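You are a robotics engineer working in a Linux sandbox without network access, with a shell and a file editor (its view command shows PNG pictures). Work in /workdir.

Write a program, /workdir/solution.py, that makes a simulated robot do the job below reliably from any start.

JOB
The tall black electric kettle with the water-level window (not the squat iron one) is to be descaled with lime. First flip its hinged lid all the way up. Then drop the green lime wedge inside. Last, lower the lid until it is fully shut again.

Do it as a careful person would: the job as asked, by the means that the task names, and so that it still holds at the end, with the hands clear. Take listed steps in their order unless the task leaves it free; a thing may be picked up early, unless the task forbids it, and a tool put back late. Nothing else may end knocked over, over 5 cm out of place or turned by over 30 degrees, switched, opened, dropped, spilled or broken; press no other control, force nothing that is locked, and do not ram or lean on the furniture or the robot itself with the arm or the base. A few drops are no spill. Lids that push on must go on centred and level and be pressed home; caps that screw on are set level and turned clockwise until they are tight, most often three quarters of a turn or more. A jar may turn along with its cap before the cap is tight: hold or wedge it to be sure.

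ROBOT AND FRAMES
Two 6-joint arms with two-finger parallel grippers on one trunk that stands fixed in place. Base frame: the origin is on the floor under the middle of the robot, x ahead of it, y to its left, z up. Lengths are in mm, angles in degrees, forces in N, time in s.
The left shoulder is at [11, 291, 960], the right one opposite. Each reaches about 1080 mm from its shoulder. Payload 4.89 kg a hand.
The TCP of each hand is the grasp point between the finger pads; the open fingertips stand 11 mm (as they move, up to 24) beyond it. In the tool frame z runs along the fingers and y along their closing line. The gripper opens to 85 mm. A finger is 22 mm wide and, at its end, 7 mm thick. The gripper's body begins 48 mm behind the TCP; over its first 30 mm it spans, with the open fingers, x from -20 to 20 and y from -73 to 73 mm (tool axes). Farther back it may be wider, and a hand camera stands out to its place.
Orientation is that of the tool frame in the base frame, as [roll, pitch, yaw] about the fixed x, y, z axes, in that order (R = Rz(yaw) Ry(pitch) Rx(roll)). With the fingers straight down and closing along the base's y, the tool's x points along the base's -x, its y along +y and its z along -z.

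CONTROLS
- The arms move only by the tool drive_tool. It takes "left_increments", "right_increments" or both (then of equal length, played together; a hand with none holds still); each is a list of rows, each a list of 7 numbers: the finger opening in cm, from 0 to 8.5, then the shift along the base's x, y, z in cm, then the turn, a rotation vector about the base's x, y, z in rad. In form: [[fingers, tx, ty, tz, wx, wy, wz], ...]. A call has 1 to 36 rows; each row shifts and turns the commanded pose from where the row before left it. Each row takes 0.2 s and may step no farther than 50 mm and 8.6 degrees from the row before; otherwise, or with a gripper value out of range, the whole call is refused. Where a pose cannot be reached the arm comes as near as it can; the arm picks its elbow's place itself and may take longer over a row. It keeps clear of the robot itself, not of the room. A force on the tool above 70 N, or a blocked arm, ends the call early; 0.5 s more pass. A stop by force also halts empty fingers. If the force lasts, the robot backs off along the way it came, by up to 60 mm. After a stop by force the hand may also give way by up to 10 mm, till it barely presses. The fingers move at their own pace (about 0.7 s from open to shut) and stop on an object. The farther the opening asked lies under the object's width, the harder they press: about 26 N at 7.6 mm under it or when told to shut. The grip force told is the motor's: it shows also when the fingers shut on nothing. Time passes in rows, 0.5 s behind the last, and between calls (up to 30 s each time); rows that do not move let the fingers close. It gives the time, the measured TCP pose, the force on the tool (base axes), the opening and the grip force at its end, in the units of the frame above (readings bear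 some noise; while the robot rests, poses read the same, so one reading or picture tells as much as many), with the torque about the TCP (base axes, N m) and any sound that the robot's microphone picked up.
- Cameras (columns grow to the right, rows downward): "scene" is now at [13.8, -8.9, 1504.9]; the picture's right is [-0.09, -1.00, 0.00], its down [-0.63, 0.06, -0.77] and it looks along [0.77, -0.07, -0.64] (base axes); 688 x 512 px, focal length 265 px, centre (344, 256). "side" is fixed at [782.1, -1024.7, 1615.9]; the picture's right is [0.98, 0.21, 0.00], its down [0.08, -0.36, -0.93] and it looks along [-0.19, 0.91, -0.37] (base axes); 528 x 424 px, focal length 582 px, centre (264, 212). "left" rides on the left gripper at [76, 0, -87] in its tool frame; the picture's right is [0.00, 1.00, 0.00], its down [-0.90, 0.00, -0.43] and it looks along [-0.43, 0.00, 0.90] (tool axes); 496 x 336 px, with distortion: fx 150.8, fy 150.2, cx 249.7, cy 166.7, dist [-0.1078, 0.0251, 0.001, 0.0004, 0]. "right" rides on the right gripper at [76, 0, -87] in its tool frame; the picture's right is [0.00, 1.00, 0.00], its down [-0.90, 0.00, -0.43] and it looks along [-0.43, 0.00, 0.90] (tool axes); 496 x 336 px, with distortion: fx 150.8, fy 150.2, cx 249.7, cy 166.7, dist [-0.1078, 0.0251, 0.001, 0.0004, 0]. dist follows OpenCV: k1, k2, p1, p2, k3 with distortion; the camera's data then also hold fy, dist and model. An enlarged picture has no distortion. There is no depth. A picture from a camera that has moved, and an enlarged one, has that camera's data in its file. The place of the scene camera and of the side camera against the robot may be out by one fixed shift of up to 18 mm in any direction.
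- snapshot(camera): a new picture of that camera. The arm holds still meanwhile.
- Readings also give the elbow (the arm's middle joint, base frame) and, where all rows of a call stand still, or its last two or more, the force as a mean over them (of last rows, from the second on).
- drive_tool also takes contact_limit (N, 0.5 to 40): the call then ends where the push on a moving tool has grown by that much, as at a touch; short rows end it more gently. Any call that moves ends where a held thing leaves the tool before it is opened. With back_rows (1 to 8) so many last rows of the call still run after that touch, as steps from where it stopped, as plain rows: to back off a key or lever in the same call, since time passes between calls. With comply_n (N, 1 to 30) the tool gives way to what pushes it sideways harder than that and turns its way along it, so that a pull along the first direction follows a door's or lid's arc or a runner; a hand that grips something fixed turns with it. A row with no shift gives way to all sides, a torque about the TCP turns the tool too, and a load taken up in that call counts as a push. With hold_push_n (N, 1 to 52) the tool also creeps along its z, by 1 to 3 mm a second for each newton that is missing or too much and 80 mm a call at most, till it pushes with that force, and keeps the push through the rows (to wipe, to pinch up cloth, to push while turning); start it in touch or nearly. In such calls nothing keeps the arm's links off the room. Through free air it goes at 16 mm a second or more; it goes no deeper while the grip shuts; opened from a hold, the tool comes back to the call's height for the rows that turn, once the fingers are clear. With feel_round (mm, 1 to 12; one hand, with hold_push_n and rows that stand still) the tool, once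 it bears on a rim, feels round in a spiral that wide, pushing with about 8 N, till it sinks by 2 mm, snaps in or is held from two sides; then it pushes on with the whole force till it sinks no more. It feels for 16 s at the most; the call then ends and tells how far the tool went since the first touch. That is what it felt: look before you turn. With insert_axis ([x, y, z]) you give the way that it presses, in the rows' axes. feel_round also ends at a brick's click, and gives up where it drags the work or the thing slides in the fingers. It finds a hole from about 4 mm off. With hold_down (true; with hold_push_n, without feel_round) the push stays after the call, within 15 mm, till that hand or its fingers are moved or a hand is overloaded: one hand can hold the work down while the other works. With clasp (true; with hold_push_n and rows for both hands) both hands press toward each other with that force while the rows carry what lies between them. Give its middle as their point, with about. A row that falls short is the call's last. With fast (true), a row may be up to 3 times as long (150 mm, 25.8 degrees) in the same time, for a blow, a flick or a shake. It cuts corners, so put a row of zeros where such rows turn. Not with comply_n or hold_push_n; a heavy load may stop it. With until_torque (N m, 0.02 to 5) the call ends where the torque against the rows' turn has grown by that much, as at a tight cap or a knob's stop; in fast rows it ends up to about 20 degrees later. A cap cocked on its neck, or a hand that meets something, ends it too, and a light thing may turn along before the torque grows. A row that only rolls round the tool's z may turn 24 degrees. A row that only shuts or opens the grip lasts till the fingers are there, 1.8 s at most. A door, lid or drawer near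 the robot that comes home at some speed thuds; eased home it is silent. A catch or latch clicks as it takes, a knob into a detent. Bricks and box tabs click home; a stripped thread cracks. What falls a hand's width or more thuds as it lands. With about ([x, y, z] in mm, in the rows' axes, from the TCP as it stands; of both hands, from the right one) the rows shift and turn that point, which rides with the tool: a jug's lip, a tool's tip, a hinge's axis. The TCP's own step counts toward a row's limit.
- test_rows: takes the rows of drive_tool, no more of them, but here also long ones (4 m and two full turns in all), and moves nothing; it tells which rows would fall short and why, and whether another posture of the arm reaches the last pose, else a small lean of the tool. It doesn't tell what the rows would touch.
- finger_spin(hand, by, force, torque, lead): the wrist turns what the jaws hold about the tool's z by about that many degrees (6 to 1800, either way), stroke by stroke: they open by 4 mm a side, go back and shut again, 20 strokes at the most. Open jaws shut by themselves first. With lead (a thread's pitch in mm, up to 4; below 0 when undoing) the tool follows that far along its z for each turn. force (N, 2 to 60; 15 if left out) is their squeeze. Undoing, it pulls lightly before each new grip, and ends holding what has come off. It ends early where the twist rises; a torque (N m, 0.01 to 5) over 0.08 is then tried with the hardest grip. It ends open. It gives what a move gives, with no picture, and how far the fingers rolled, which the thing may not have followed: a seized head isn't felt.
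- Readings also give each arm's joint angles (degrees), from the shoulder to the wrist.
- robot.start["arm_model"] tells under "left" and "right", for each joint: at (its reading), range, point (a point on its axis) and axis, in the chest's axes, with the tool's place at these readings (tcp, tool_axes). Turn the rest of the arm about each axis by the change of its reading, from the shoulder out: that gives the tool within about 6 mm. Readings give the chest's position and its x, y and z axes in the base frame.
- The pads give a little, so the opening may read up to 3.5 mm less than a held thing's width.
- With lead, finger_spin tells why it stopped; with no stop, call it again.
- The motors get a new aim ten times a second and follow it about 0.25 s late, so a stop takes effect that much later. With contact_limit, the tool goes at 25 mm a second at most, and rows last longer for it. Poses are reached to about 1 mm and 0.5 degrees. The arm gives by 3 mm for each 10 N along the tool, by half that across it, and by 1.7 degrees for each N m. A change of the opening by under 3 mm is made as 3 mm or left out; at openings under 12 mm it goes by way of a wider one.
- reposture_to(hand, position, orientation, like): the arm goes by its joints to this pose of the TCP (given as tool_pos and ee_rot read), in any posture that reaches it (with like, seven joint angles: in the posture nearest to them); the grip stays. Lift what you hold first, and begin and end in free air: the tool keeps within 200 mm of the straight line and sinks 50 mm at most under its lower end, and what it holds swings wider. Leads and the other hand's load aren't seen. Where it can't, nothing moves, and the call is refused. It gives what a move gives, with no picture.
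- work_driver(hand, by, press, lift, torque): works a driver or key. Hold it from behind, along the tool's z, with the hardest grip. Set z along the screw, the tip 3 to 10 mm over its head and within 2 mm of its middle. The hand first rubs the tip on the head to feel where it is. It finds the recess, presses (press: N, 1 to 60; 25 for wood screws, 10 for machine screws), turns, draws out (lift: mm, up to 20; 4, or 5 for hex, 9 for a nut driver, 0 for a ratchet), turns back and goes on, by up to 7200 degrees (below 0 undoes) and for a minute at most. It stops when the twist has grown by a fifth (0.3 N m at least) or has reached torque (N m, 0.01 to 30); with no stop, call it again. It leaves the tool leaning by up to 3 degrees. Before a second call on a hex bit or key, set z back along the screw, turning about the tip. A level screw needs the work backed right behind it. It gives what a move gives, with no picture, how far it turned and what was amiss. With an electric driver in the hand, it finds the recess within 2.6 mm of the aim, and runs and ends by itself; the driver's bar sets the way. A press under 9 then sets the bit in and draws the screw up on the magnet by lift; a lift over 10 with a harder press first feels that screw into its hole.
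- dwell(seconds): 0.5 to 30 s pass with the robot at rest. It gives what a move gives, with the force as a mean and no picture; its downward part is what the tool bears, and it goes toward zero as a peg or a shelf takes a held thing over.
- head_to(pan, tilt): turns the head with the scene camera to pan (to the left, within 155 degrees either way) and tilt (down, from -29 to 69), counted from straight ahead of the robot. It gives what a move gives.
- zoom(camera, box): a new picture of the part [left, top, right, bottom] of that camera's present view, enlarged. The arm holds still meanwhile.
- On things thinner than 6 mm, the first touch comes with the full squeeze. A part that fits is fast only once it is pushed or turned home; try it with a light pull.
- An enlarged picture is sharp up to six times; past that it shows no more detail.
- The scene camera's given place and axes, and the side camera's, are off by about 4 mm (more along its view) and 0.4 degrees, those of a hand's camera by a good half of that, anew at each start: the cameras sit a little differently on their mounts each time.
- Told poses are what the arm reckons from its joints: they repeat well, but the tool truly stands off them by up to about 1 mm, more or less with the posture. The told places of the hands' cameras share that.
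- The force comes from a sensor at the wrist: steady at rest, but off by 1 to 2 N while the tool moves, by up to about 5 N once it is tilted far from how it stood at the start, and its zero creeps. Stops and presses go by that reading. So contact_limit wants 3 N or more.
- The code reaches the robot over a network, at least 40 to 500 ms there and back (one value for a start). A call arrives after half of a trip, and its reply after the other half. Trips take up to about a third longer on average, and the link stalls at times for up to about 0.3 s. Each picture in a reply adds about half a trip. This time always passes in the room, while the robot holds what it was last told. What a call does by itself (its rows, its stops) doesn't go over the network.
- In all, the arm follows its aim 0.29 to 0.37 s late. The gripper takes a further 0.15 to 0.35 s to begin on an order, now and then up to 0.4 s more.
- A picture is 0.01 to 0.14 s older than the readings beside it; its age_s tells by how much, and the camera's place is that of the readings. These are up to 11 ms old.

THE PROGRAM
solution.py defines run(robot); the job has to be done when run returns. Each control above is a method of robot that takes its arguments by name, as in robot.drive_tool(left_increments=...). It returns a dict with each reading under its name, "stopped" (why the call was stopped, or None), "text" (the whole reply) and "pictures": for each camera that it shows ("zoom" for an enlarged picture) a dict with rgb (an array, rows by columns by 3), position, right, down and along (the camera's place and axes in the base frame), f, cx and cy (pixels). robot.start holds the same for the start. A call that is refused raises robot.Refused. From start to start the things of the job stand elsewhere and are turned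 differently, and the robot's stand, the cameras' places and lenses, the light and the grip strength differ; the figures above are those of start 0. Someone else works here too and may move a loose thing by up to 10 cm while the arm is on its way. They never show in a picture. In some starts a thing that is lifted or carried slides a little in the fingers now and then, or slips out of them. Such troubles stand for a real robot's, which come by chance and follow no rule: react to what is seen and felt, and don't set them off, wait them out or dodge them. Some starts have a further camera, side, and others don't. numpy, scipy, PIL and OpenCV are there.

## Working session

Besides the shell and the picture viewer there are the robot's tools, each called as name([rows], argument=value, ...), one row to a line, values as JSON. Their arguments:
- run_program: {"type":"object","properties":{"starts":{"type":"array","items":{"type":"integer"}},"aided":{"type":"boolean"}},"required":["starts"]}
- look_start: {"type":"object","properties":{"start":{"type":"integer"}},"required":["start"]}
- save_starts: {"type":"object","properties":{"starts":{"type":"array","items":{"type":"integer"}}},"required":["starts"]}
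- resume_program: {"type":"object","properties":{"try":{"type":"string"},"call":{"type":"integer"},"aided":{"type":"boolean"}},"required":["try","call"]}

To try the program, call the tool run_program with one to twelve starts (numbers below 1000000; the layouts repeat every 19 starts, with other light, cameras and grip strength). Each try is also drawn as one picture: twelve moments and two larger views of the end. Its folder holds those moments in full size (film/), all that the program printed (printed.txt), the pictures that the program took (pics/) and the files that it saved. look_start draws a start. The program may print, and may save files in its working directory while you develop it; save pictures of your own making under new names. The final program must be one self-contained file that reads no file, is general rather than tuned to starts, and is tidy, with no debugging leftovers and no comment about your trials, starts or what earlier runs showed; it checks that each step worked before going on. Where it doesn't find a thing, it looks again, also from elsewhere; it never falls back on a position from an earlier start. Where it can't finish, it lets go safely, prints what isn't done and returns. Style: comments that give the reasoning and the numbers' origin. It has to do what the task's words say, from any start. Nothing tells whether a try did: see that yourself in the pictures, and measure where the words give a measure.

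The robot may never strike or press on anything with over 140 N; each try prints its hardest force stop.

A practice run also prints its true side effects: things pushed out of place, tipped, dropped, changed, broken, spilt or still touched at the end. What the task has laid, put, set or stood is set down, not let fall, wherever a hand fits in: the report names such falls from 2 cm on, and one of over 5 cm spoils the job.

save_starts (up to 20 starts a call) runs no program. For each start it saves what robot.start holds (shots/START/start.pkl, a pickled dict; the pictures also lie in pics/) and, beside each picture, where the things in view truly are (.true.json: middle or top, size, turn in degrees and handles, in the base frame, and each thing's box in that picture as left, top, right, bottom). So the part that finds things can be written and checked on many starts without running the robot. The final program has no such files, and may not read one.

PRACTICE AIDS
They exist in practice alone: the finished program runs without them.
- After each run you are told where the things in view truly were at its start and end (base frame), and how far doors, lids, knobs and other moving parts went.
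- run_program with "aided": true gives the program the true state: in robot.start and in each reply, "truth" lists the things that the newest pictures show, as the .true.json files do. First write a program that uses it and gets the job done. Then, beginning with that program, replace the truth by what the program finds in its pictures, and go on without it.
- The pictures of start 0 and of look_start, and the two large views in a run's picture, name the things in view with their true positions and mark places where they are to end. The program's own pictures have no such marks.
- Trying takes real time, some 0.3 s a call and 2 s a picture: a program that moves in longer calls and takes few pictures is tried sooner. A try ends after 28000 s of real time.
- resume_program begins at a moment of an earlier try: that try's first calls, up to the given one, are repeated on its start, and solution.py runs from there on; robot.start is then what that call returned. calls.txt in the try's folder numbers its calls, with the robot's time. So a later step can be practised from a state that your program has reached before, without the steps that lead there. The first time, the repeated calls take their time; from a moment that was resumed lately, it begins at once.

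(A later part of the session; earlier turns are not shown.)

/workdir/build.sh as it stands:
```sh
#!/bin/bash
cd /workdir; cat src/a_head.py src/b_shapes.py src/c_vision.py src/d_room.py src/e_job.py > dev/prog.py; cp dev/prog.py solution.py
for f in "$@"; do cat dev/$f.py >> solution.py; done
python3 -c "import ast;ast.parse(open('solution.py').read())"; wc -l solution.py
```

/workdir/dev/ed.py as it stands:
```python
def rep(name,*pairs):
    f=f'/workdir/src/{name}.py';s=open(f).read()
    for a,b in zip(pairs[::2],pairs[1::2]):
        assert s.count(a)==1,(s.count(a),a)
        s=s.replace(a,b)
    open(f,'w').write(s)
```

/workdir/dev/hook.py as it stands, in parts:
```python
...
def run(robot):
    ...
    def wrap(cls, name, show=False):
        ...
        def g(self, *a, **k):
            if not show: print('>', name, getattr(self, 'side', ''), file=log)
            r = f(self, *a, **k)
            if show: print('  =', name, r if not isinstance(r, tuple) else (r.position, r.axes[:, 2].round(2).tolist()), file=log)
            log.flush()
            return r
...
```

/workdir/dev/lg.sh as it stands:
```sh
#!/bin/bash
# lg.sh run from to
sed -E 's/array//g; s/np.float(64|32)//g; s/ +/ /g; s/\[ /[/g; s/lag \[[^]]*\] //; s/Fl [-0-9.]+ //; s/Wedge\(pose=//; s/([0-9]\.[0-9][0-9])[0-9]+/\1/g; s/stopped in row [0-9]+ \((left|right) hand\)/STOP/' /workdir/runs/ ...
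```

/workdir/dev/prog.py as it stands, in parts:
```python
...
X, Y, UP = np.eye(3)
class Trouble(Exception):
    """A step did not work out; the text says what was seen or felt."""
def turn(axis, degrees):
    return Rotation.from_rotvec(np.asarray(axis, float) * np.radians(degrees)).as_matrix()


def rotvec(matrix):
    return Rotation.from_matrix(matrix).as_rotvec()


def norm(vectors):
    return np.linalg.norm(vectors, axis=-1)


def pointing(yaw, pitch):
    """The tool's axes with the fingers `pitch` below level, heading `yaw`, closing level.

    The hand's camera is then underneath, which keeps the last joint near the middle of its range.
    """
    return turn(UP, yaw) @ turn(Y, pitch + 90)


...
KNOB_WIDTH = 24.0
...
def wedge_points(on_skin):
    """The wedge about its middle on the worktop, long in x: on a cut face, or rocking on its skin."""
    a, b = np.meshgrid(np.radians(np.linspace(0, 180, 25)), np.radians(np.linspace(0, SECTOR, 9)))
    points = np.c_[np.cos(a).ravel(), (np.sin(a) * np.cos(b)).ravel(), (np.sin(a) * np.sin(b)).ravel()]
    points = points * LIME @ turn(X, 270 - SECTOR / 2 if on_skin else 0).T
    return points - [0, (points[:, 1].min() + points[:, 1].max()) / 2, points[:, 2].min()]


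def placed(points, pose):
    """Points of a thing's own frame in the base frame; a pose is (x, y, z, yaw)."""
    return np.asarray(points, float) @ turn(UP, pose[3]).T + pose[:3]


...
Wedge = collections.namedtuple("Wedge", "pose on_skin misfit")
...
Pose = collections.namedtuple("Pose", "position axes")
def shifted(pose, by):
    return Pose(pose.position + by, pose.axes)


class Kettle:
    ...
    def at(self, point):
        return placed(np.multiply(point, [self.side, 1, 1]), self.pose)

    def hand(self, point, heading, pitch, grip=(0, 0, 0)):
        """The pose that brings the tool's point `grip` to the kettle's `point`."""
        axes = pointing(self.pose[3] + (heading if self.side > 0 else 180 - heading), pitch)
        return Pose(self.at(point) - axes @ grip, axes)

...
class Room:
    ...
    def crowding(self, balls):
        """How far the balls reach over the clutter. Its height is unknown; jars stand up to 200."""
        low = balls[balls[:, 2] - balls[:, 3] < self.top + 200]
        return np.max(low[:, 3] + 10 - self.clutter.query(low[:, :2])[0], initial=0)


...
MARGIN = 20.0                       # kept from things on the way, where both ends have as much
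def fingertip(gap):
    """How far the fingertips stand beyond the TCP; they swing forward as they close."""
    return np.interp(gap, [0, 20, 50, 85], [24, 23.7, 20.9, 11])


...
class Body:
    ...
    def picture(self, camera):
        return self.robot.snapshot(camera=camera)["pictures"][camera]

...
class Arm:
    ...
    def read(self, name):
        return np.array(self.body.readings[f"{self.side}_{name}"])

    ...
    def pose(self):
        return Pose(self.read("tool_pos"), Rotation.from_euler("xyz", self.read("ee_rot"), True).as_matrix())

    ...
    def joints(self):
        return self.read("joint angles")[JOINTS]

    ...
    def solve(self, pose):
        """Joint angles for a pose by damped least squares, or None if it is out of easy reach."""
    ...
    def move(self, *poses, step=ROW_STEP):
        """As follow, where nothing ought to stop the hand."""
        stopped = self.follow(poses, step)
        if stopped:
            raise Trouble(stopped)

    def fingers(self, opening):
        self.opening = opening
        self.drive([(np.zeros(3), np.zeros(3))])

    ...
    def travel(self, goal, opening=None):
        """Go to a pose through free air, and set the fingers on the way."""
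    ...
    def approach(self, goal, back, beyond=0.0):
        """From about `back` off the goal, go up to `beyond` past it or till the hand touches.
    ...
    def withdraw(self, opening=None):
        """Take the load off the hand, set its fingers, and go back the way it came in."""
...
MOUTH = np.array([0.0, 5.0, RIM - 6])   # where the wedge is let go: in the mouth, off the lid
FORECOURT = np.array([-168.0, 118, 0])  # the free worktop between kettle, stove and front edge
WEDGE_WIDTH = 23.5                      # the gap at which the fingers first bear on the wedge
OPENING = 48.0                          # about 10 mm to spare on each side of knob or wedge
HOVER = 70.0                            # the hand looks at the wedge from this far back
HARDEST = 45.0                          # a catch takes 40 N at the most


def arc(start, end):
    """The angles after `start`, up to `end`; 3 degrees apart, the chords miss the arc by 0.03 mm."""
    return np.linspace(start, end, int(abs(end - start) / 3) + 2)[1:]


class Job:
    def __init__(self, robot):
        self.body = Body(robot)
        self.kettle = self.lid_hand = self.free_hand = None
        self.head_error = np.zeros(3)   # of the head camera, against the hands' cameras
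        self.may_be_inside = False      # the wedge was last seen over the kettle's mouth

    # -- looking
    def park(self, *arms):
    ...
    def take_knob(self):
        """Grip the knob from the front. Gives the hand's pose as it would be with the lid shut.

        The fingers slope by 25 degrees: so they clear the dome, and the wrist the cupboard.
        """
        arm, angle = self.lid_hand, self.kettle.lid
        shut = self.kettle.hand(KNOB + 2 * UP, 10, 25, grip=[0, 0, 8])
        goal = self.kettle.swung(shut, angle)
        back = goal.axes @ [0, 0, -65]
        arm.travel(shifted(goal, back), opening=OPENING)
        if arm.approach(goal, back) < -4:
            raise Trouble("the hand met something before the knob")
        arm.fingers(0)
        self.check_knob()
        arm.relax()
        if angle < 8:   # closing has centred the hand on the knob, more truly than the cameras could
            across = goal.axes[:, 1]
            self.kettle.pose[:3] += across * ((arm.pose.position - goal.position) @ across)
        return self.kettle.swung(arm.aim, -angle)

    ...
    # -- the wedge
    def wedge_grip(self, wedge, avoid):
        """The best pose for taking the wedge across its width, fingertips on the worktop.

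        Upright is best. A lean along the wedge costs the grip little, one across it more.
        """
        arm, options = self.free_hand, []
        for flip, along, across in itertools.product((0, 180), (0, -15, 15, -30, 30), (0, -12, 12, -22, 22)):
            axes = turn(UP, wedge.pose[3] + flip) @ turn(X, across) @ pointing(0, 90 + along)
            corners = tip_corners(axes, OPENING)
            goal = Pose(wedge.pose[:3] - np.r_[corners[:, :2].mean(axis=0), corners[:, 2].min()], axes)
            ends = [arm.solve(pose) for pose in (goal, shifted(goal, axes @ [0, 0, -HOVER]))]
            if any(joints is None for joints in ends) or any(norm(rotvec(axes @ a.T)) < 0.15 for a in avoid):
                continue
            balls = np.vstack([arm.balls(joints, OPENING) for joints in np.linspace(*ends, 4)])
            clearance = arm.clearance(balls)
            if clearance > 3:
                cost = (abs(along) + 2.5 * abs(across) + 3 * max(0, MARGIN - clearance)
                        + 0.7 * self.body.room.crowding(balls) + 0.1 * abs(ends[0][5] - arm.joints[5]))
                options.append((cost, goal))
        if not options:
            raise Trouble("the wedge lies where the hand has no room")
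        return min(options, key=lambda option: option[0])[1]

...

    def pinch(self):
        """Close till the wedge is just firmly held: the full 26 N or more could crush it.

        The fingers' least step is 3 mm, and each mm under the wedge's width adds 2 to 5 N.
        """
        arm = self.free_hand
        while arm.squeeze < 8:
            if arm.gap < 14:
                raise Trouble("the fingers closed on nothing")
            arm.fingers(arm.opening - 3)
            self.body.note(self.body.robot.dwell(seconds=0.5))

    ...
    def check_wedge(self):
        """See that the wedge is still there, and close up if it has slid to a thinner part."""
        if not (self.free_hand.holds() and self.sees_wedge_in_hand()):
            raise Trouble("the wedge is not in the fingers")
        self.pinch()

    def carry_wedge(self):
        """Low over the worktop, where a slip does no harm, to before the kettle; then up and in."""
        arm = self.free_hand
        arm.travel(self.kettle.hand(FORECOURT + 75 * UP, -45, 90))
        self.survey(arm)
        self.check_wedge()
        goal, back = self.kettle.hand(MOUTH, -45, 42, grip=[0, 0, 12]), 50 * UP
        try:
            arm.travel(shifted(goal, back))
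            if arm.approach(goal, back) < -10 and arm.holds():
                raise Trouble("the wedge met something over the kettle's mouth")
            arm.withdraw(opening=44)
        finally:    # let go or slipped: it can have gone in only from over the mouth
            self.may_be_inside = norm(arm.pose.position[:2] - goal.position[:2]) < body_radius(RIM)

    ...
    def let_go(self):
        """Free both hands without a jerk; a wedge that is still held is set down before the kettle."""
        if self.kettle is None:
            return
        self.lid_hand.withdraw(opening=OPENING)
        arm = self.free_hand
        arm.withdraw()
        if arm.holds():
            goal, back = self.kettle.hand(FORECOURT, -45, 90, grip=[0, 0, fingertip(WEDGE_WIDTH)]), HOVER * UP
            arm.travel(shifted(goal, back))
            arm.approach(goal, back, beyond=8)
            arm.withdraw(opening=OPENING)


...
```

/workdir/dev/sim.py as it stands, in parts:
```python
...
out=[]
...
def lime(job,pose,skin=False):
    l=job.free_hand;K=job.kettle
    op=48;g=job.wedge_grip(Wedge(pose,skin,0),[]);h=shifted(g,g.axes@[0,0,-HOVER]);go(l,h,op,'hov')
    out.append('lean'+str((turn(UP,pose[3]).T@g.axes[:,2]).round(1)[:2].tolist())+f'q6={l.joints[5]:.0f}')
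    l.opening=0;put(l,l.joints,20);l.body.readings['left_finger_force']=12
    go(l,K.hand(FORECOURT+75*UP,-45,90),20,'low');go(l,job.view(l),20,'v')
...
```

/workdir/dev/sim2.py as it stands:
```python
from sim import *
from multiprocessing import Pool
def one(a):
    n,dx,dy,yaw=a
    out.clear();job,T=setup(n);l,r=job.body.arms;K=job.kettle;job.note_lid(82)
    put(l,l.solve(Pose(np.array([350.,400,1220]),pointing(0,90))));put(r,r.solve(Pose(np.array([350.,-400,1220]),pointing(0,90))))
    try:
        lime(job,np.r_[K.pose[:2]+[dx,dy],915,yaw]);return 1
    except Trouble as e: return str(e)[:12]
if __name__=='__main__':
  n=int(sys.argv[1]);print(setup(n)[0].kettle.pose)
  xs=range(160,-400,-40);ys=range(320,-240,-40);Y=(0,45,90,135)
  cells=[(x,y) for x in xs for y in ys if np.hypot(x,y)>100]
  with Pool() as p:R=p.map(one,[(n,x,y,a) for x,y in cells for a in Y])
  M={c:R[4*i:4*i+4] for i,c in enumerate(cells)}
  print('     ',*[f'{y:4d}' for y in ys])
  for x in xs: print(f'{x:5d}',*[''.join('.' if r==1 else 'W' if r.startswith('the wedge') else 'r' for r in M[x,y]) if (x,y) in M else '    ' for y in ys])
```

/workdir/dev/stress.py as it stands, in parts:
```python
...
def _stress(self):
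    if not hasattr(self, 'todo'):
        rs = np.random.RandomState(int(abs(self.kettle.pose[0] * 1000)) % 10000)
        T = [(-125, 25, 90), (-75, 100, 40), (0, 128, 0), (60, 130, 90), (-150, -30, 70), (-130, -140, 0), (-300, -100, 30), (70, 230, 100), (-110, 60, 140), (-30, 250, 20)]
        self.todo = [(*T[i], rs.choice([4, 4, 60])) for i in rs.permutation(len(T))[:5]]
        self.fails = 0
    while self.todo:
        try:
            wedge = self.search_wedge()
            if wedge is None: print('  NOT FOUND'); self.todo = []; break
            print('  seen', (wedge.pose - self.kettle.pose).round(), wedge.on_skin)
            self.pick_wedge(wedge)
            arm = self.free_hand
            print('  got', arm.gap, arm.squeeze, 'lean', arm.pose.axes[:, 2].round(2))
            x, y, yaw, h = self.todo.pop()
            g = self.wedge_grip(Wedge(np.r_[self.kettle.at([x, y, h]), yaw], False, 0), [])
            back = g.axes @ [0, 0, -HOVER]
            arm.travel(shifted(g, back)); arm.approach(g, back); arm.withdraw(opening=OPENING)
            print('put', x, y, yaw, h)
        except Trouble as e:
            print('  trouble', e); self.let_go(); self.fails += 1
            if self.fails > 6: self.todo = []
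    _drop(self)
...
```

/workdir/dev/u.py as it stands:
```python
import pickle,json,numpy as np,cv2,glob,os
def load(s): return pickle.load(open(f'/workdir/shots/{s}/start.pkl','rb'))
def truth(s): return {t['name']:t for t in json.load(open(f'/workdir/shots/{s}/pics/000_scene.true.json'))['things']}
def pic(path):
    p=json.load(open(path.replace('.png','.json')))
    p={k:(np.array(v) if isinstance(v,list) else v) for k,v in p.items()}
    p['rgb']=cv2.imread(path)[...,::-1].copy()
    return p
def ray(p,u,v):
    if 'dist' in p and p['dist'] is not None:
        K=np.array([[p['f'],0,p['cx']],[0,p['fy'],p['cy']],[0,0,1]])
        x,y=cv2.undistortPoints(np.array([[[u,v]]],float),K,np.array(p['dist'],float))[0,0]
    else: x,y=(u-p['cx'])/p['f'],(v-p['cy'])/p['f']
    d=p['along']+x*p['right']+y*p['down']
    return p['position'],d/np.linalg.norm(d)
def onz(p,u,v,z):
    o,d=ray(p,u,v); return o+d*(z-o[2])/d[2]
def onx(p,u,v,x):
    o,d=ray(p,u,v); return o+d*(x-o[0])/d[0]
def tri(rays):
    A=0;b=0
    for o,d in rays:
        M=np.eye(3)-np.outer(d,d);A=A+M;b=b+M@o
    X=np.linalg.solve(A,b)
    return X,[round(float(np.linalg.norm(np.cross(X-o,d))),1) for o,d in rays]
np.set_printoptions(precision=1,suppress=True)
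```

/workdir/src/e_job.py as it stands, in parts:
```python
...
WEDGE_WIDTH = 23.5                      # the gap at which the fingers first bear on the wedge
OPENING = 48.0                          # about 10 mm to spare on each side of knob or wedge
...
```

View /workdir/dev/m.png

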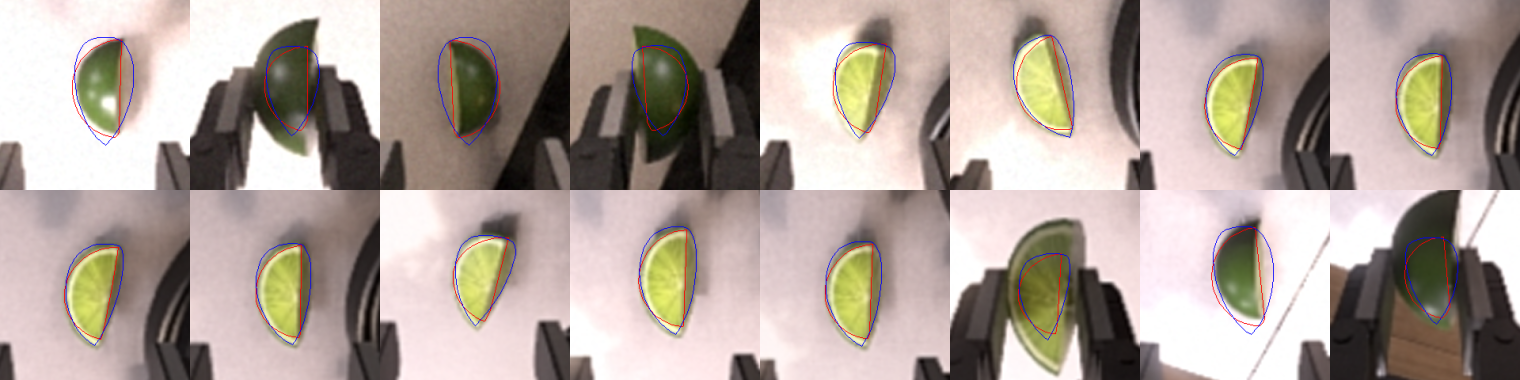

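```bash
cd /workdir/dev; cat > e7.py <<'EOF'
from ed import rep
rep('c_vision',
'''def fit_wedge(picture, pixels, place):
    """The wedge, lying near `place`, whose outline best matches these pixels; misfit in mm."""
''','''def fit_wedge(picture, pixels, place, was_on_skin):
    """The wedge, lying near `place`, whose outline best matches these pixels; misfit in mm.

    From above, its two ways of lying look alike to within 1 mm: the way seen before gets that credit.
    """
''',
'''    return min(fits, key=lambda wedge: wedge.misfit)
''','''    return min(fits, key=lambda wedge: wedge.misfit - (wedge.on_skin == was_on_skin))
''',
'def find_wedge(picture, top, tolerance):','def find_wedge(picture, top, tolerance, was_on_skin=None):',
'fit_wedge(picture, pixels, place))','fit_wedge(picture, pixels, place, was_on_skin))')
rep('e_job',
'''        for flip, along, across in itertools.product((0, 180), (0, -15, 15, -30, 30), (0, -12, 12, -22, 22)):
''','''        for flip, along, across in itertools.product((0, 180), range(-45, 46, 15), range(-22, 23, 11)):
''',
'''        for _ in range(8):
            goal = self.wedge_grip(wedge, avoid)
''','''        for looks in range(8):
            goal = self.wedge_grip(wedge, avoid)
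''',
'''            before, wedge = wedge, find_wedge(self.body.picture(arm.side), self.kettle.top, 4)
''','''            before, wedge = wedge, find_wedge(self.body.picture(arm.side), self.kettle.top, 4, wedge.on_skin)
''',
'''            if norm(wedge.pose[:2] - before.pose[:2]) > 3 or abs(turned) > 8:
''','''            # A tilted wedge looks different from each side: ask less each time, up to the 10 to spare.
            if norm(wedge.pose[:2] - before.pose[:2]) > 3 + looks or abs(turned) > 8 + 2 * looks:
''')
EOF
python3 e7.py; cd ..; ./build.sh stress hook; cd dev; time python3 sim2.py 1
```

```text
1107 solution.py
[870.  17. 915.   0.]
       320  280  240  200  160  120   80   40    0  -40  -80 -120 -160 -200
  160 .... .... .... .... .... .W.. rWW. WWW. WWWW WWWW WWWW WWWW WWWW WWWW
  120 .... .... .... .... .... .... .W.. WWWW WWWW WWWW WWWW WWWW WWWW WWWW
   80 .... .... .... .... .... .... WW.W                WWWW WWWW WWWW WWWW
   40 .... .... .... .... .... ....                          WWWW WWWW WWWW
    0 .... .... .... .... .... ....                          W.WW ..WW .WW.
  -40 .... .... .... .... .... ....                          ..W. .... ....
  -80 .... .... .... .... .... .... .W..                ...W .... .... ....
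 -120 .... .... .... .... .... .... .... .... .... .W.. .... .... .... ....
 -160 .... .... .... .... .... .... .... .... .... .... .... .... .... ....
 -200 .... .... .... .... .... .... .... .... .... .... .... .... .... ....
 -240 .... .... .... .... .... .... .... .... .... .... .... .... .... ....
 -280 .... .... .... .... .... .... .... .... .... .... .... .... .... ....
 -320 .... .... .... .... .... .... .... .... .... .... .... .... .... ....
 -360 .... .... .... .... .... .... .... .... .... .... .... .... .... ....
real	4m6.100s
user	8m0.698s
sys	0m0.294s
```

```bash
cd /workdir/dev; cat > e8.py <<'EOF'
from ed import rep
rep('e_job',
'''            corners = tip_corners(axes, OPENING)
            goal = Pose(wedge.pose[:3] - np.r_[corners[:, :2].mean(axis=0), corners[:, 2].min()], axes)
''','''            # Leaning fingertips take the wedge with their lower half: it is widest at the worktop.
            middle = axes @ [-5.5 * np.sign(along), 0, fingertip(OPENING)]
            goal = Pose(wedge.pose[:3] - np.r_[middle[:2], tip_depth(axes, OPENING)], axes)
''',
'''            opened, closed = (tip_corners(goal.axes, gap)[:, 2].min() for gap in (OPENING, WEDGE_WIDTH))
            arm.move(shifted(arm.aim, (max(opened - closed, 0) + 1) * UP))
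''','''            sink = tip_depth(goal.axes, OPENING) - tip_depth(goal.axes, WEDGE_WIDTH)
            arm.move(shifted(arm.aim, (max(sink, 0) + 1) * UP))
''')
rep('d_room',
'''def tip_corners(axes, gap):
    """The outer corners of the 22 by 7 fingertips, from the TCP, for a tool with these axes."""
    return np.array([[x, y, fingertip(gap)] for x in (-11, 11) for y in (-gap / 2 - 7, gap / 2 + 7)]) @ axes.T
''','''def lowest_tip(axes, gap):
    """The height above the TCP of the lowest corner of the 22 by 7 fingertips."""
    return min(axes[2] @ [x, y, fingertip(gap)] for x in (-11, 11) for y in (-gap / 2 - 7, gap / 2 + 7))
''')
EOF
python3 e8.py; sed -i 's/tip_depth/lowest_tip/g' ../src/e_job.py; cd ..; ./build.sh stress hook; cd dev; python3 sim.py 17 10 | cut -c100-
```

```text
1108 solution.py
23,161] vr:129 vl:93 hov:40* lean[0.3, -0.0]q6=-28 low:74 v:128 m:16 m[61,496] [16,493]
22,161] vr:129 vl:93* hov:73 lean[-0.0, 0.0]q6=66 low:74 v:128 m:16 m[61,471] [16,468]
```

run_program(starts=[58,93,112,67])

```text
start 58: the program ran to its end; ended at 802 s after 410 calls; force stops 0; side effects: none; picture: runs/026_start58/film.png
truly, at the start (base frame, mm): kettle lid middle [871.0, 15.0, 1130.0], turned to -0.0 degrees (shut 0.0, open 82.0); lime wedge middle [623.0, 79.0, 928.0], turned -104.0 degrees; kettle middle [870.0, -13.0, 1029.0], turned -90.0 degrees
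truly, at the end (base frame, mm): kettle lid middle [871.0, -35.0, 1187.0], turned to 81.9 degrees (shut 0.0, open 82.0); lime wedge middle [726.0, -162.0, 920.0], turned 162.0 degrees; kettle middle [870.0, -13.0, 1029.0], turned -90.0 degrees; large front burner knob middle [446.0, 390.0, 803.0], turned to 0.0 degrees (shut 0.0, open 170.0); burner cap middle [669.0, 464.0, 924.0], turned -90.0 degrees
truly, parts that move: kettle lid turns from 0 (shut) to 82 (open) degrees: -0 at the start, -0 to 82 on the way, 81.9 at the end; large front burner knob turns from 0 (shut) to 170 (open) degrees: 0 at the start, 0 to 0 on the way, 0 at the end; kettle switch turns from 0 (shut) to 14 (open) degrees: 0 at the start, 0 to 0 on the way, 0 at the end; iron kettle handle turns from -105 (shut) to 105 (open) degrees: -0 at the start, -0 to -0 on the way, -0 at the end; cooker wall switch slides from 0 (shut) to 16 (open) mm: 16 at the start, 16 to 16 on the way, 16 at the end; pan drawer slides from 0 (shut) to 400 (open) mm: 0 at the start, 0 to 0 on the way, 0 at the end
kettle at [870.4  16.2 915.2   0.7]
done: find the kettle
spout felt -0.0 mm from where it was seen
done: flip the lid up
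  seen [-246.   57.    0.   73.] False
  got 23.0 10.3 lean [-0.  0. -1.]
put 60 130 90 4
  seen [ 60. 125.   0.  90.] False
  got 23.0 10.2 lean [ 0.  -0.5 -0.9]
  trouble stopped in row 23 (left hand): the held thing left the tool; the commanded pose is now the measured one
  seen [ 27. 213.   0. 165.] True
  got 27.2 13.8 lean [-0. -0. -1.]
put -130 -140 0 4
  seen [-129. -142.    0.  175.] True
  trouble stopped in row 4 (left hand): the held thing left the tool; the commanded pose is now the measured one
  seen [-130. -144.    0.  174.] True
  trouble stopped in row 3 (left hand): the held thing left the tool; the commanded pose is now the measured one
  seen [-131. -147.    0.  173.] True
  trouble stopped in row 3 (left hand): the held thing left the tool; the commanded pose is now the measured one
  seen [-132. -149.    0.  171.] True
  trouble stopped in row 3 (left hand): the held thing left the tool; the commanded pose is now the measured one
  seen [-134. -152.    0.  -12.] True
  trouble stopped in row 3 (left hand): the held thing left the tool; the commanded pose is now the measured one
  seen [-135. -154.    0.  -12.] True
  trouble stopped in row 3 (left hand): the held thing left the tool; the commanded pose is now the measured one
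drop the wedge in: stopped in row 3 (left hand): the held thing left the tool; the commanded pose is now the measured one
drop the wedge in: stopped in row 4 (left hand): the held thing left the tool; the commanded pose is now the measured one
drop the wedge in: stopped in row 3 (left hand): the held thing left the tool; the commanded pose is now the measured one
drop the wedge in: stopped in row 4 (left hand): the held thing left the tool; the commanded pose is now the measured one
drop the wedge in: stopped in row 4 (left hand): the held thing left the tool; the commanded pose is now the measured one
drop the wedge in: the wedge is not in the fingers
drop the wedge in: stopped in row 4 (left hand): the held thing left the tool; the commanded pose is now the measured one
drop the wedge in: stopped in row 3 (left hand): the held thing left the tool; the commanded pose is now the measured one
done: clear the hands
NOT DONE: drop the wedge in; shut the lid

start 93: the program ran to its end; ended at 633 s after 285 calls; force stops 0; side effects: none; picture: runs/026_start93/film.png
truly, at the start (base frame, mm): kettle lid middle [871.0, -36.0, 1130.0], turned to -0.0 degrees (shut 0.0, open 82.0); lime wedge middle [886.0, 109.0, 928.0], turned 142.0 degrees; kettle middle [870.0, -64.0, 1029.0], turned -90.0 degrees
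truly, at the end (base frame, mm): kettle lid middle [868.0, -35.0, 1130.0], turned to -0.0 degrees (shut 0.0, open 82.0); lime wedge middle [895.0, -47.0, 950.0], turned 128.0 degrees; kettle middle [868.0, -63.0, 1029.0], turned -90.0 degrees; large front burner knob middle [446.0, 340.0, 803.0], turned to 0.0 degrees (shut 0.0, open 170.0); burner cap middle [669.0, 414.0, 924.0], turned -90.0 degrees
truly, parts that move: kettle lid turns from 0 (shut) to 82 (open) degrees: -0 at the start, -0 to 82 on the way, -0 at the end; large front burner knob turns from 0 (shut) to 170 (open) degrees: 0 at the start, 0 to 0 on the way, 0 at the end; kettle switch turns from 0 (shut) to 14 (open) degrees: 0 at the start, 0 to 0 on the way, 0 at the end; cooker wall switch slides from 0 (shut) to 16 (open) mm: 16 at the start, 16 to 16 on the way, 16 at the end; iron kettle handle turns from -105 (shut) to 105 (open) degrees: -0 at the start, -0 to -0 on the way, -0 at the end; pan drawer slides from 0 (shut) to 400 (open) mm: 0 at the start, 0 to 0 on the way, 0 at the end
kettle at [873.  -33.4 915.4   0. ]
done: find the kettle
spout felt +0.7 mm from where it was seen
done: flip the lid up
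  seen [ 17. 141.   0. -36.] False
  got 23.0 9.3 lean [ 0.2 -0.2 -1. ]
put -150 -30 70 4
  seen [-150.  -30.    0.  256.] False
  got 21.2 13.5 lean [ 0.2 -0.1 -1. ]
put -300 -100 30 4
  seen [-297. -103.    0.  210.] False
  got 23.0 9.9 lean [ 0. -0. -1.]
put -130 -140 0 4
  seen [-123. -142.    0.  174.] False
  got 22.7 9.1 lean [ 0.3 -0.  -1. ]
put -125 25 90 60
  seen [-112.    7.    0.  -40.] True
  trouble stopped in row 3 (left hand): the held thing left the tool; the commanded pose is now the measured one
  seen [-114.   10.    0.  -31.] True
  got 25.9 9.2 lean [ 0.1  0.2 -1. ]
put -30 250 20 4
done: drop the wedge in
lid pressed with 15 N, a click
done: shut the lid
done: clear the hands

start 112: the program ran to its end; ended at 831 s after 470 calls; force stops 0; side effects: none; picture: runs/026_start112/film.png
truly, at the start (base frame, mm): kettle lid middle [871.0, -36.0, 1130.0], turned to -0.0 degrees (shut 0.0, open 82.0); lime wedge middle [886.0, 109.0, 928.0], turned 142.0 degrees; kettle middle [870.0, -64.0, 1029.0], turned -90.0 degrees
truly, at the end (base frame, mm): kettle lid middle [873.0, -85.0, 1187.0], turned to 81.9 degrees (shut 0.0, open 82.0); lime wedge middle [758.0, 1.0, 920.0], turned -170.0 degrees; kettle middle [872.0, -63.0, 1029.0], turned -89.0 degrees; large front burner knob middle [446.0, 340.0, 803.0], turned to 0.0 degrees (shut 0.0, open 170.0); burner cap middle [669.0, 414.0, 924.0], turned -90.0 degrees
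truly, parts that move: kettle lid turns from 0 (shut) to 82 (open) degrees: -0 at the start, -0 to 82 on the way, 81.9 at the end; large front burner knob turns from 0 (shut) to 170 (open) degrees: 0 at the start, 0 to 0 on the way, 0 at the end; kettle switch turns from 0 (shut) to 14 (open) degrees: 0 at the start, 0 to 0 on the way, 0 at the end; cooker wall switch slides from 0 (shut) to 16 (open) mm: 16 at the start, 16 to 16 on the way, 16 at the end; iron kettle handle turns from -105 (shut) to 105 (open) degrees: -0 at the start, -0 to -0 on the way, -0 at the end; pan drawer slides from 0 (shut) to 400 (open) mm: 0 at the start, 0 to 0 on the way, 0 at the end
kettle at [866.5 -30.5 912.3   0.9]
done: find the kettle
spout felt +2.7 mm from where it was seen
done: flip the lid up
  seen [  9. 141.   0. -37.] False
  got 22.6 12.0 lean [ 0.2 -0.2 -1. ]
put 70 230 100 4
  seen [ 55. 234.   0. 281.] False
  got 22.6 10.9 lean [ 0.  -0.3 -1. ]
put 0 128 0 60
  seen [-63. 146.   0.  33.] True
  got 26.9 12.2 lean [ 0.  0. -1.]
put -110 60 140 4
  seen [-110.   54.    0.  324.] True
  trouble stopped in row 3 (left hand): the held thing left the tool; the commanded pose is now the measured one
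  seen [-112.   51.    0.  149.] True
  trouble stopped in row 3 (left hand): the held thing left the tool; the commanded pose is now the measured one
  seen [-112.   47.    0.  158.] True
  trouble stopped in row 3 (left hand): the held thing left the tool; the commanded pose is now the measured one
  seen [-112.   44.    0.  345.] True
  trouble stopped in row 3 (left hand): the held thing left the tool; the commanded pose is now the measured one
  seen [-112.   43.    0.  170.] True
  trouble stopped in row 4 (left hand): the held thing left the tool; the commanded pose is now the measured one
  seen [-112.   40.    0.  173.] True
  trouble stopped in row 3 (left hand): the held thing left the tool; the commanded pose is now the measured one
  seen [-114.   40.    0.  354.] True
  trouble stopped in row 4 (left hand): the held thing left the tool; the commanded pose is now the measured one
drop the wedge in: stopped in row 3 (left hand): the held thing left the tool; the commanded pose is now the measured one
drop the wedge in: stopped in row 3 (left hand): the held thing left the tool; the commanded pose is now the measured one
drop the wedge in: stopped in row 4 (left hand): the held thing left the tool; the commanded pose is now the measured one
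drop the wedge in: stopped in row 3 (left hand): the held thing left the tool; the commanded pose is now the measured one
drop the wedge in: stopped in row 3 (left hand): the held thing left the tool; the commanded pose is now the measured one
drop the wedge in: stopped in row 3 (left hand): the held thing left the tool; the commanded pose is now the measured one
drop the wedge in: stopped in row 3 (left hand): the held thing left the tool; the commanded pose is now the measured one
drop the wedge in: stopped in row 3 (left hand): the held thing left the tool; the commanded pose is now the measured one
done: clear the hands
NOT DONE: drop the wedge in; shut the lid

start 67: the program ran to its end; ended at 264 s after 180 calls; force stops 0; side effects: none; picture: runs/026_start67/film.png
truly, at the start (base frame, mm): kettle lid middle [821.0, -36.0, 1130.0], turned to -0.0 degrees (shut 0.0, open 82.0); lime wedge middle [637.0, 53.0, 928.0], turned 45.0 degrees; kettle middle [820.0, -64.0, 1029.0], turned -90.0 degrees
truly, at the end (base frame, mm): kettle lid middle [820.0, -85.0, 1187.0], turned to 81.8 degrees (shut 0.0, open 82.0); lime wedge middle [754.0, 59.0, 928.0], turned 41.0 degrees; kettle middle [819.0, -63.0, 1029.0], turned -90.0 degrees; burner cap middle [619.0, 414.0, 924.0], turned -90.0 degrees; large front burner knob middle [396.0, 340.0, 803.0], turned to 0.0 degrees (shut 0.0, open 170.0)
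truly, parts that move: kettle lid turns from 0 (shut) to 82 (open) degrees: -0 at the start, -0 to 82 on the way, 81.8 at the end; large front burner knob turns from 0 (shut) to 170 (open) degrees: 0 at the start, 0 to 0 on the way, 0 at the end; kettle switch turns from 0 (shut) to 14 (open) degrees: 0 at the start, 0 to 0 on the way, 0 at the end; iron kettle handle turns from -105 (shut) to 105 (open) degrees: -0 at the start, -0 to -0 on the way, -0 at the end; cooker wall switch slides from 0 (shut) to 16 (open) mm: 16 at the start, 16 to 16 on the way, 16 at the end; pan drawer slides from 0 (shut) to 400 (open) mm: 0 at the start, 0 to 0 on the way, 0 at the end; kettle burner knob turns from 0 (shut) to 170 (open) degrees: 0 at the start, 0 to 0 on the way, 0 at the end
kettle at [821.  -32.  915.6  -0. ]
done: find the kettle
spout felt +0.8 mm from where it was seen
done: flip the lid up
  seen [-186.   85.    0.  224.] False
  got 22.4 14.7 lean [ 0. -0. -1.]
put -150 -30 70 60
  seen [-194.    6.    0.  211.] False
  got 22.4 14.9 lean [ 0. -0. -1.]
put -75 100 40 4
  seen [-67.  91.   0. 220.] False
  trouble the wedge lies where the hand has no room
  seen [-67.  91.   0. 220.] False
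  trouble the wedge lies where the hand has no room
  seen [-67.  91.   0. 220.] False
  trouble the wedge lies where the hand has no room
  seen [-67.  91.   0. 220.] False
  trouble the wedge lies where the hand has no room
  seen [-67.  91.   0. 220.] False
  trouble the wedge lies where the hand has no room
  seen [-67.  91.   0. 220.] False
  trouble the wedge lies where the hand has no room
  seen [-67.  91.   0. 220.] False
  trouble the wedge lies where the hand has no room
drop the wedge in: the wedge lies where the hand has no room
drop the wedge in: the wedge lies where the hand has no room
drop the wedge in: the wedge lies where the hand has no room
drop the wedge in: the wedge lies where the hand has no room
drop the wedge in: the wedge lies where the hand has no room
drop the wedge in: the wedge lies where the hand has no room
drop the wedge in: the wedge lies where the hand has no room
drop the wedge in: the wedge lies where the hand has no room
done: clear the hands
NOT DONE: drop the wedge in; shut the lid
```

```bash
cd /workdir; for s in 58 112 93; do echo == $s; dev/lg.sh 026_start$s '.' 'shut_lid' | awk '/wedge_grip/{g=$0} /find_wedge/{w=$0} /approach/{a=$0} /gap/{ if ($0~/left the tool/) {print g; print w; print a; print p; print $0; n++; if(n>2) exit}; p=$0}' | cut -c1-110; done; ls runs/026_start112/pics | tail -5; ls runs/026_start112/film
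```

```text
== 58
 = wedge_grip (([837.3, 266.3, 996.2]), [-0.0, -0.0, -1.0])
 ~ find_wedge ([925.6, 141.9, 915.1, 92.6]), on_skin=False, misfit=(0.78))
 = approach -0.38
 182.2 l 7 [925.7 182.9 1001.7] F [-0.6 0.3 0.4] gap 23.0 10.2 
 188.6 l 24 [841.8 261.5 1061.9] F [0.9 0.3 0. ] gap 19.2 0.1 STOP: the held thing left the tool; ['heard: thu
 = wedge_grip (([741.3, -121.6, 941.7]), [-0.01, -0.19, -0.98])
 ~ find_wedge ([741.7, -123.5, 915.1, 353.8]), on_skin=True, misfit=(1.15))
 = approach -0.31
 272.6 l 1 [741.3 -120.3 943.2] F [0.1 0.4 1.7] gap 28.8 1.1 
 275.3 l 1 [741.1 -120.1 944.8] F [-0.7 0.3 3.3] gap 26.2 1.3 STOP: the held thing left the tool; 
 = wedge_grip (([741.3, -121.6, 941.7]), [-0.01, -0.19, -0.98])
 ~ find_wedge ([741.7, -123.5, 915.1, 353.8]), on_skin=True, misfit=(1.15))
 = approach -0.31
 275.3 l 1 [741.1 -120.1 944.8] F [-0.7 0.3 3.3] gap 26.2 1.3 STOP: the held thing left the tool; 
 278.4 l 1 [741.1 -119.7 947.2] F [0.2 -0.1 1.2] gap 22.7 1.2 STOP: the held thing left the tool; 
== 112
 = wedge_grip (([759.9, 20.2, 938.2]), [0.2, -0.16, -0.97])
 ~ find_wedge ([759.6, 20.6, 915. , 318.8]), on_skin=True, misfit=(1.61))
 = approach 0.25
 283.2 l 1 [760.1 20.9 943.5] F [0.9 0.1 2.7] gap 25.4 7.3 
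 284.5 l 8 [754.8 24.7 966.4] F [0.2 -0.9 1. ] gap 22.2 0.0 STOP: the held thing left the tool; 
 = wedge_grip (([759.9, 17.7, 938.2]), [0.22, -0.14, -0.97])
 ~ find_wedge ([759.9, 18.7, 915. , 325.1]), on_skin=True, misfit=(1.46))
 = approach 0.31
 321.2 l 1 [759.4 17.5 943.4] F [0. -0.2 2.3] gap 25.0 7.5 
 322.5 l 8 [754.1 21.5 966.9] F [0.3 -0.1 0.6] gap 22.2 0.2 STOP: the held thing left the tool; 
 = wedge_grip (([759.5, 14.7, 938.2]), [0.23, -0.12, -0.97])
 ~ find_wedge ([759.9, 15. , 915. , 152.5]), on_skin=True, misfit=(1.72))
 = approach 0.43
 359.4 l 1 [759. 14.7 944.6] F [0.9 -0.8 4.2] gap 23.8 3.4 
 360.6 l 8 [754. 16.8 965.9] F [1.2 -0.3 1.1] gap 22.2 0.1 STOP: the held thing left the tool; 
== 93
 = wedge_grip (([756.3, -32.9, 947.3]), [0.24, 0.29, -0.93])
 ~ find_wedge ([758.4, -26.5, 916.1, 318. ]), on_skin=True, misfit=(1.14))
 = approach -0.97
 396.6 l 1 [755.4 -34.1 951.4] F [0.4 0.4 1.2] gap 13.3 7.2 
 398.0 l 8 [748.7 -41.3 973.2] F [-0.4 0.6 -1.7] gap 10.1 0.0 STOP: the held thing left the tool; 
497_zoom.png
499_left.json
499_left.png
501_left.json
501_left.png
00_0s.png
01_40s.png
02_83s.png
03_127s.png
04_198s.png
05_293s.png
06_406s.png
07_507s.png
08_587s.png
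09_634s.png
10_719s.png
11_831s.png
```

```bash
cd /workdir/dev; cat > e9.py <<'EOF'
from ed import rep
s=open('../src/e_job.py').read()
a=s.index('    def wedge_grip(');b=s.index('    def pinch(')
s=s[:a]+'''    def wedge_grip(self, wedge, blocked):
        """The best hold on the wedge, and the hand's pose for it with the fingertips on the worktop."""
        arm, options = self.free_hand, []
        for hold, flip, pitch, roll in itertools.product(
                HOLDS[wedge.on_skin], (0, 180), range(-45, 46, 15), range(-22, 23, 11)):
            cost = hold.cost @ [1, abs(pitch), abs(roll)] + 40 * self.misses[hold]
            options.append((cost, hold, turn(UP, wedge.pose[3] + hold.yaw + flip) @ turn(X, roll), pitch))
        best = np.inf, None, None
        for cost, hold, frame, pitch in sorted(options, key=lambda option: option[0]):
            if cost > best[0]:
                break
            axes, opening = frame @ pointing(0, 90 + pitch), hold.width + SPARE
            # Leaning pads take it with their lower half, at the height where it is widest.
            pad, floor = axes @ [-5.5 * np.sign(pitch), 0, fingertip(opening)], lowest_tip(axes, opening)
            pad += axes[:, 2] / axes[2, 2] * max(floor + hold.point[2] - pad[2], 0)
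            goal = Pose(placed([*hold.point[:2], 0], wedge.pose) - [*pad[:2], floor], axes)
            ends = [arm.solve(pose) for pose in (goal, shifted(goal, axes @ [0, 0, -HOVER]))]
            if any(joints is None for joints in ends) or any(norm(rotvec(axes @ a.T)) < 0.15 for a in blocked):
                continue
            balls = np.vstack([arm.balls(joints, opening) for joints in np.linspace(*ends, 4)])
            clearance = arm.clearance(balls)
            cost += (3 * max(0, MARGIN - clearance) + 0.7 * self.body.room.crowding(balls)
                     + 0.1 * abs(ends[0][5] - arm.joints[5]))
            if clearance > 3 and cost < best[0]:
                best = cost, hold, goal
        if best[1] is None:
            raise Trouble("the wedge lies where the hand has no room")
        return best[1:]

    def pick_wedge(self, wedge):
        """Hover, look and correct till the wedge lies between the fingers; then go down and take it."""
        arm, blocked = self.free_hand, []
        for looks in range(8):
            hold, goal = self.wedge_grip(wedge, blocked)
            back = goal.axes @ [0, 0, -HOVER]
            arm.travel(shifted(goal, back), hold.width + SPARE)
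            before, wedge = wedge, find_wedge(self.body.picture(arm.side), self.kettle.top, 4, wedge.on_skin)
            if wedge is None:
                raise Trouble("the wedge is no longer under the hand")
            turned = (wedge.pose[3] - before.pose[3] + 90) % 180 - 90
            # A tilted wedge looks different from each side: ask less each time, up to the 10 to spare.
            if norm(wedge.pose[:2] - before.pose[:2]) > 3 + looks or abs(turned) > 8 + 2 * looks:
                continue
            if arm.approach(goal, back, beyond=8) > -5:
                return self.lift_wedge(hold)
            blocked.append(goal.axes)
            arm.withdraw()
        raise Trouble("the hand does not get down round the wedge")

    def lift_wedge(self, hold):
        """Close round the wedge and lift it. A hold that fails here counts against its kind."""
        arm = self.free_hand
        self.misses[hold] += 1
        # The tips come forward as they close; they are to end 1 mm above the worktop.
        sink = lowest_tip(arm.aim.axes, arm.opening) - lowest_tip(arm.aim.axes, hold.width)
        arm.move(shifted(arm.aim, (max(sink, 0) + 1) * UP))
        arm.fingers(hold.width + 11)        # five steps of the pinch end 4 under its width
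        self.pinch()
        arm.withdraw()
        self.check_wedge()
        self.misses[hold] -= 1

'''+s[b:]
open('../src/e_job.py','w').write(s)
rep('e_job',
'''WEDGE_WIDTH = 23.5                      # the gap at which the fingers first bear on the wedge
OPENING = 48.0                          # about 10 mm to spare on each side of knob or wedge
''','''SPARE = 24.0                            # the fingers open so much wider than knob or wedge
''',
'''HARDEST = 45.0                          # a catch takes 40 N at the most
''','''HARDEST = 45.0                          # a catch takes 40 N at the most

# The ways to hold the wedge: the hand's yaw against it, the gap at which the fingers first bear,
# the point (wedge's frame) to close on, and a cost: for the hold itself, and for each degree that
# the hand leans about the closing line and across it. On a cut face the wedge is widest right at
# the worktop, so both tips have to get down there. On its skin, leaning tips ride up its sloping
# faces, but its two ends stand clear.
Hold = collections.namedtuple("Hold", "yaw width point cost")
HOLDS = {False: [Hold(0, 23.5, (0, 0, 0), (0, 1, 2.5)), Hold(90, 52, (0, -8, 0), (30, 0.7, 4))],
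         True: [Hold(0, 26.5, (0, 0, 4), (10, 4, 6)), Hold(90, 52, (0, 0, 20), (0, 0.3, 1))]}
''',
'''            cost = hold.cost @ [1, abs(pitch), abs(roll)]''','''            cost = np.dot(hold.cost, [1, abs(pitch), abs(roll)])''',
'''        self.may_be_inside = False      # the wedge was last seen over the kettle's mouth
''','''        self.may_be_inside = False      # the wedge was last seen over the kettle's mouth
        self.misses = collections.Counter()     # how often each hold has failed to lift it
''',
'arm.travel(shifted(goal, back), opening=OPENING)','arm.travel(shifted(goal, back), opening=KNOB_WIDTH + SPARE)',
'self.lid_hand.withdraw(opening=OPENING)','self.lid_hand.withdraw(opening=KNOB_WIDTH + SPARE)',
'''        goal, back = self.kettle.hand(MOUTH, -45, 42, grip=[0, 0, 12]), 50 * UP
''','''        # Fingers that hold it by its ends open wider than the mouth has room for: they stay higher.
        goal, back = self.kettle.hand(MOUTH + (12 * UP if arm.gap > 40 else 0), -45, 42, grip=[0, 0, 12]), 50 * UP
''',
'arm.withdraw(opening=44)','arm.withdraw(opening=arm.gap + 20)',
'grip=[0, 0, fingertip(WEDGE_WIDTH)]','grip=[0, 0, fingertip(arm.gap)]',
'''            arm.withdraw(opening=OPENING)
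''','''            arm.withdraw(opening=arm.gap + SPARE)
''')
EOF
python3 e9.py; grep -n "OPENING\|WEDGE_WIDTH" ../src/*.py
python3 - <<'EOF'
s=open('/workdir/dev/sim.py').read()
s=s.replace("op=48;g=job.wedge_grip(Wedge(pose,skin,0),[])","hold,g=job.wedge_grip(Wedge(pose,skin,0),[]);op=hold.width+SPARE;out.append(f'hold{hold.yaw}')")
open('/workdir/dev/sim.py','w').write(s)
s=open('/workdir/dev/hook.py').read()
s=s.replace("r if not isinstance(r, tuple) else (r.position, r.axes[:, 2].round(2).tolist())","r if not isinstance(r, tuple) else (r[0].yaw, r[1].position, r[1].axes[:, 2].round(2).tolist(), r[1].axes[2, 1].round(2))")
open('/workdir/dev/hook.py','w').write(s)
s=open('/workdir/dev/stress.py').read()
s=s.replace("g = self.wedge_grip(Wedge(np.r_[self.kettle.at([x, y, h]), yaw], False, 0), [])","""keep = self.misses; self.misses = collections.Counter({k: 100 for v in HOLDS.values() for k in v if (k.yaw == 90) != (arm.gap > 40)})
            try: _, g = self.wedge_grip(Wedge(np.r_[self.kettle.at([x, y, h]), yaw], wedge.on_skin, 0), [])
            finally: self.misses = keep""").replace("opening=OPENING","opening=arm.gap + SPARE").replace("rs.choice([4, 4, 60])","rs.choice([4, 40])")
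open('/workdir/dev/stress.py','w').write(s)
EOF
cd ..; ./build.sh stress hook; cd dev; time python3 sim.py $(seq 0 18) | sed 's/.*vl:93\*\? hold/hold/'; python3 -c "
exec(open('prog.py').read());p=wedge_points(False);print(p[np.argmax(p[:,0])])"
```

```text
1131 solution.py
hold0 hov:142 lean[-0.0, 0.0]q6=-97 low:74 v:128 m:16 m[61,480] [16,474]
hold0 hov:122 lean[-0.0, 0.0]q6=-85 low:74 v:128 m:16 m[61,532] [16,530]
hold0 hov:79* lean[0.0, 0.0]q6=49 low:74 v:128 m:16 m[61,480] [16,474]
hold0 hov:142 lean[0.0, -0.0]q6=99 low:74 v:128 m:16 m[61,532] [16,530]
hold0 hov:110 lean[-0.0, 0.0]q6=-88 low:74 v:128 m:16 m[61,460] [16,457]
hold0 hov:166 lean[-0.0, -0.0]q6=-45 low:74 v:128 m:16 m[61,532] [16,530]
hold0 hov:150 lean[-0.0, 0.0]q6=-57 low:74 v:128 m:16 m[61,444] [16,438]
hold0 hov:195 lean[-0.0, 0.0]q6=-41 low:74 v:128 m:16 m[61,480] [16,474]
hold0 hov:135 lean[-0.0, -0.0]q6=50 low:74 v:128 m:16 m[61,471] [16,468]
hold0 hov:100 lean[0.0, 0.0]q6=-3 low:74 v:128 m:16 m[61,433] [16,430]
hold0 hov:73 lean[-0.0, 0.0]q6=66 low:74 v:128 m:16 m[61,471] [16,468]
hold0 hov:214 lean[-0.0, 0.0]q6=-92 low:74 v:128 m:16 m[61,509] [16,507]
hold0 hov:87* lean[-0.0, 0.0]q6=53 low:74 v:128 m:16 m[61,509] [16,507]
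hold0 hov:94 lean[0.0, 0.0]q6=12 low:74 v:128 m:16 m[61,433] [16,430]
hold0 hov:71 lean[-0.0, 0.0]q6=-109 low:74 v:128 m:16 m[61,496] [16,493]
hold0 hov:129 lean[0.0, 0.0]q6=42 low:74 v:128 m:16 m[61,471] [16,468]
hold0 hov:76 lean[0.0, 0.0]q6=66 low:74 v:128 m:16 m[61,444] [16,438]
hold0 hov:40* lean[0.3, -0.0]q6=-28 low:74 v:128 m:16 m[61,496] [16,493]
hold0 hov:70 lean[0.0, 0.0]q6=-6 low:74 v:128 m:16 m[61,433] [16,430]
[ 27. -13.   0.]
real	0m5.305s
user	0m5.343s
sys	0m0.076s
```

```bash
cd /workdir/dev; cat > e10.py <<'EOF'
from ed import rep
rep('e_job',
'''            turned = (wedge.pose[3] - before.pose[3] + 90) % 180 - 90
''','''            off = norm(placed(hold.point, wedge.pose) - placed(hold.point, before.pose))
            turned = (wedge.pose[3] - before.pose[3] + 90) % 180 - 90
''',
'if norm(wedge.pose[:2] - before.pose[:2]) > 3 + looks or','if off > 3 + looks or')
EOF
python3 e10.py; cd ..; cat > dev/force90.py <<'EOF'


_init = Job.__init__
def _i(self, robot):
    _init(self, robot)
    for v in HOLDS.values(): self.misses[v[0]] = 5
Job.__init__ = _i
EOF
./build.sh force90 stress hook
```

```text
1139 solution.py
```

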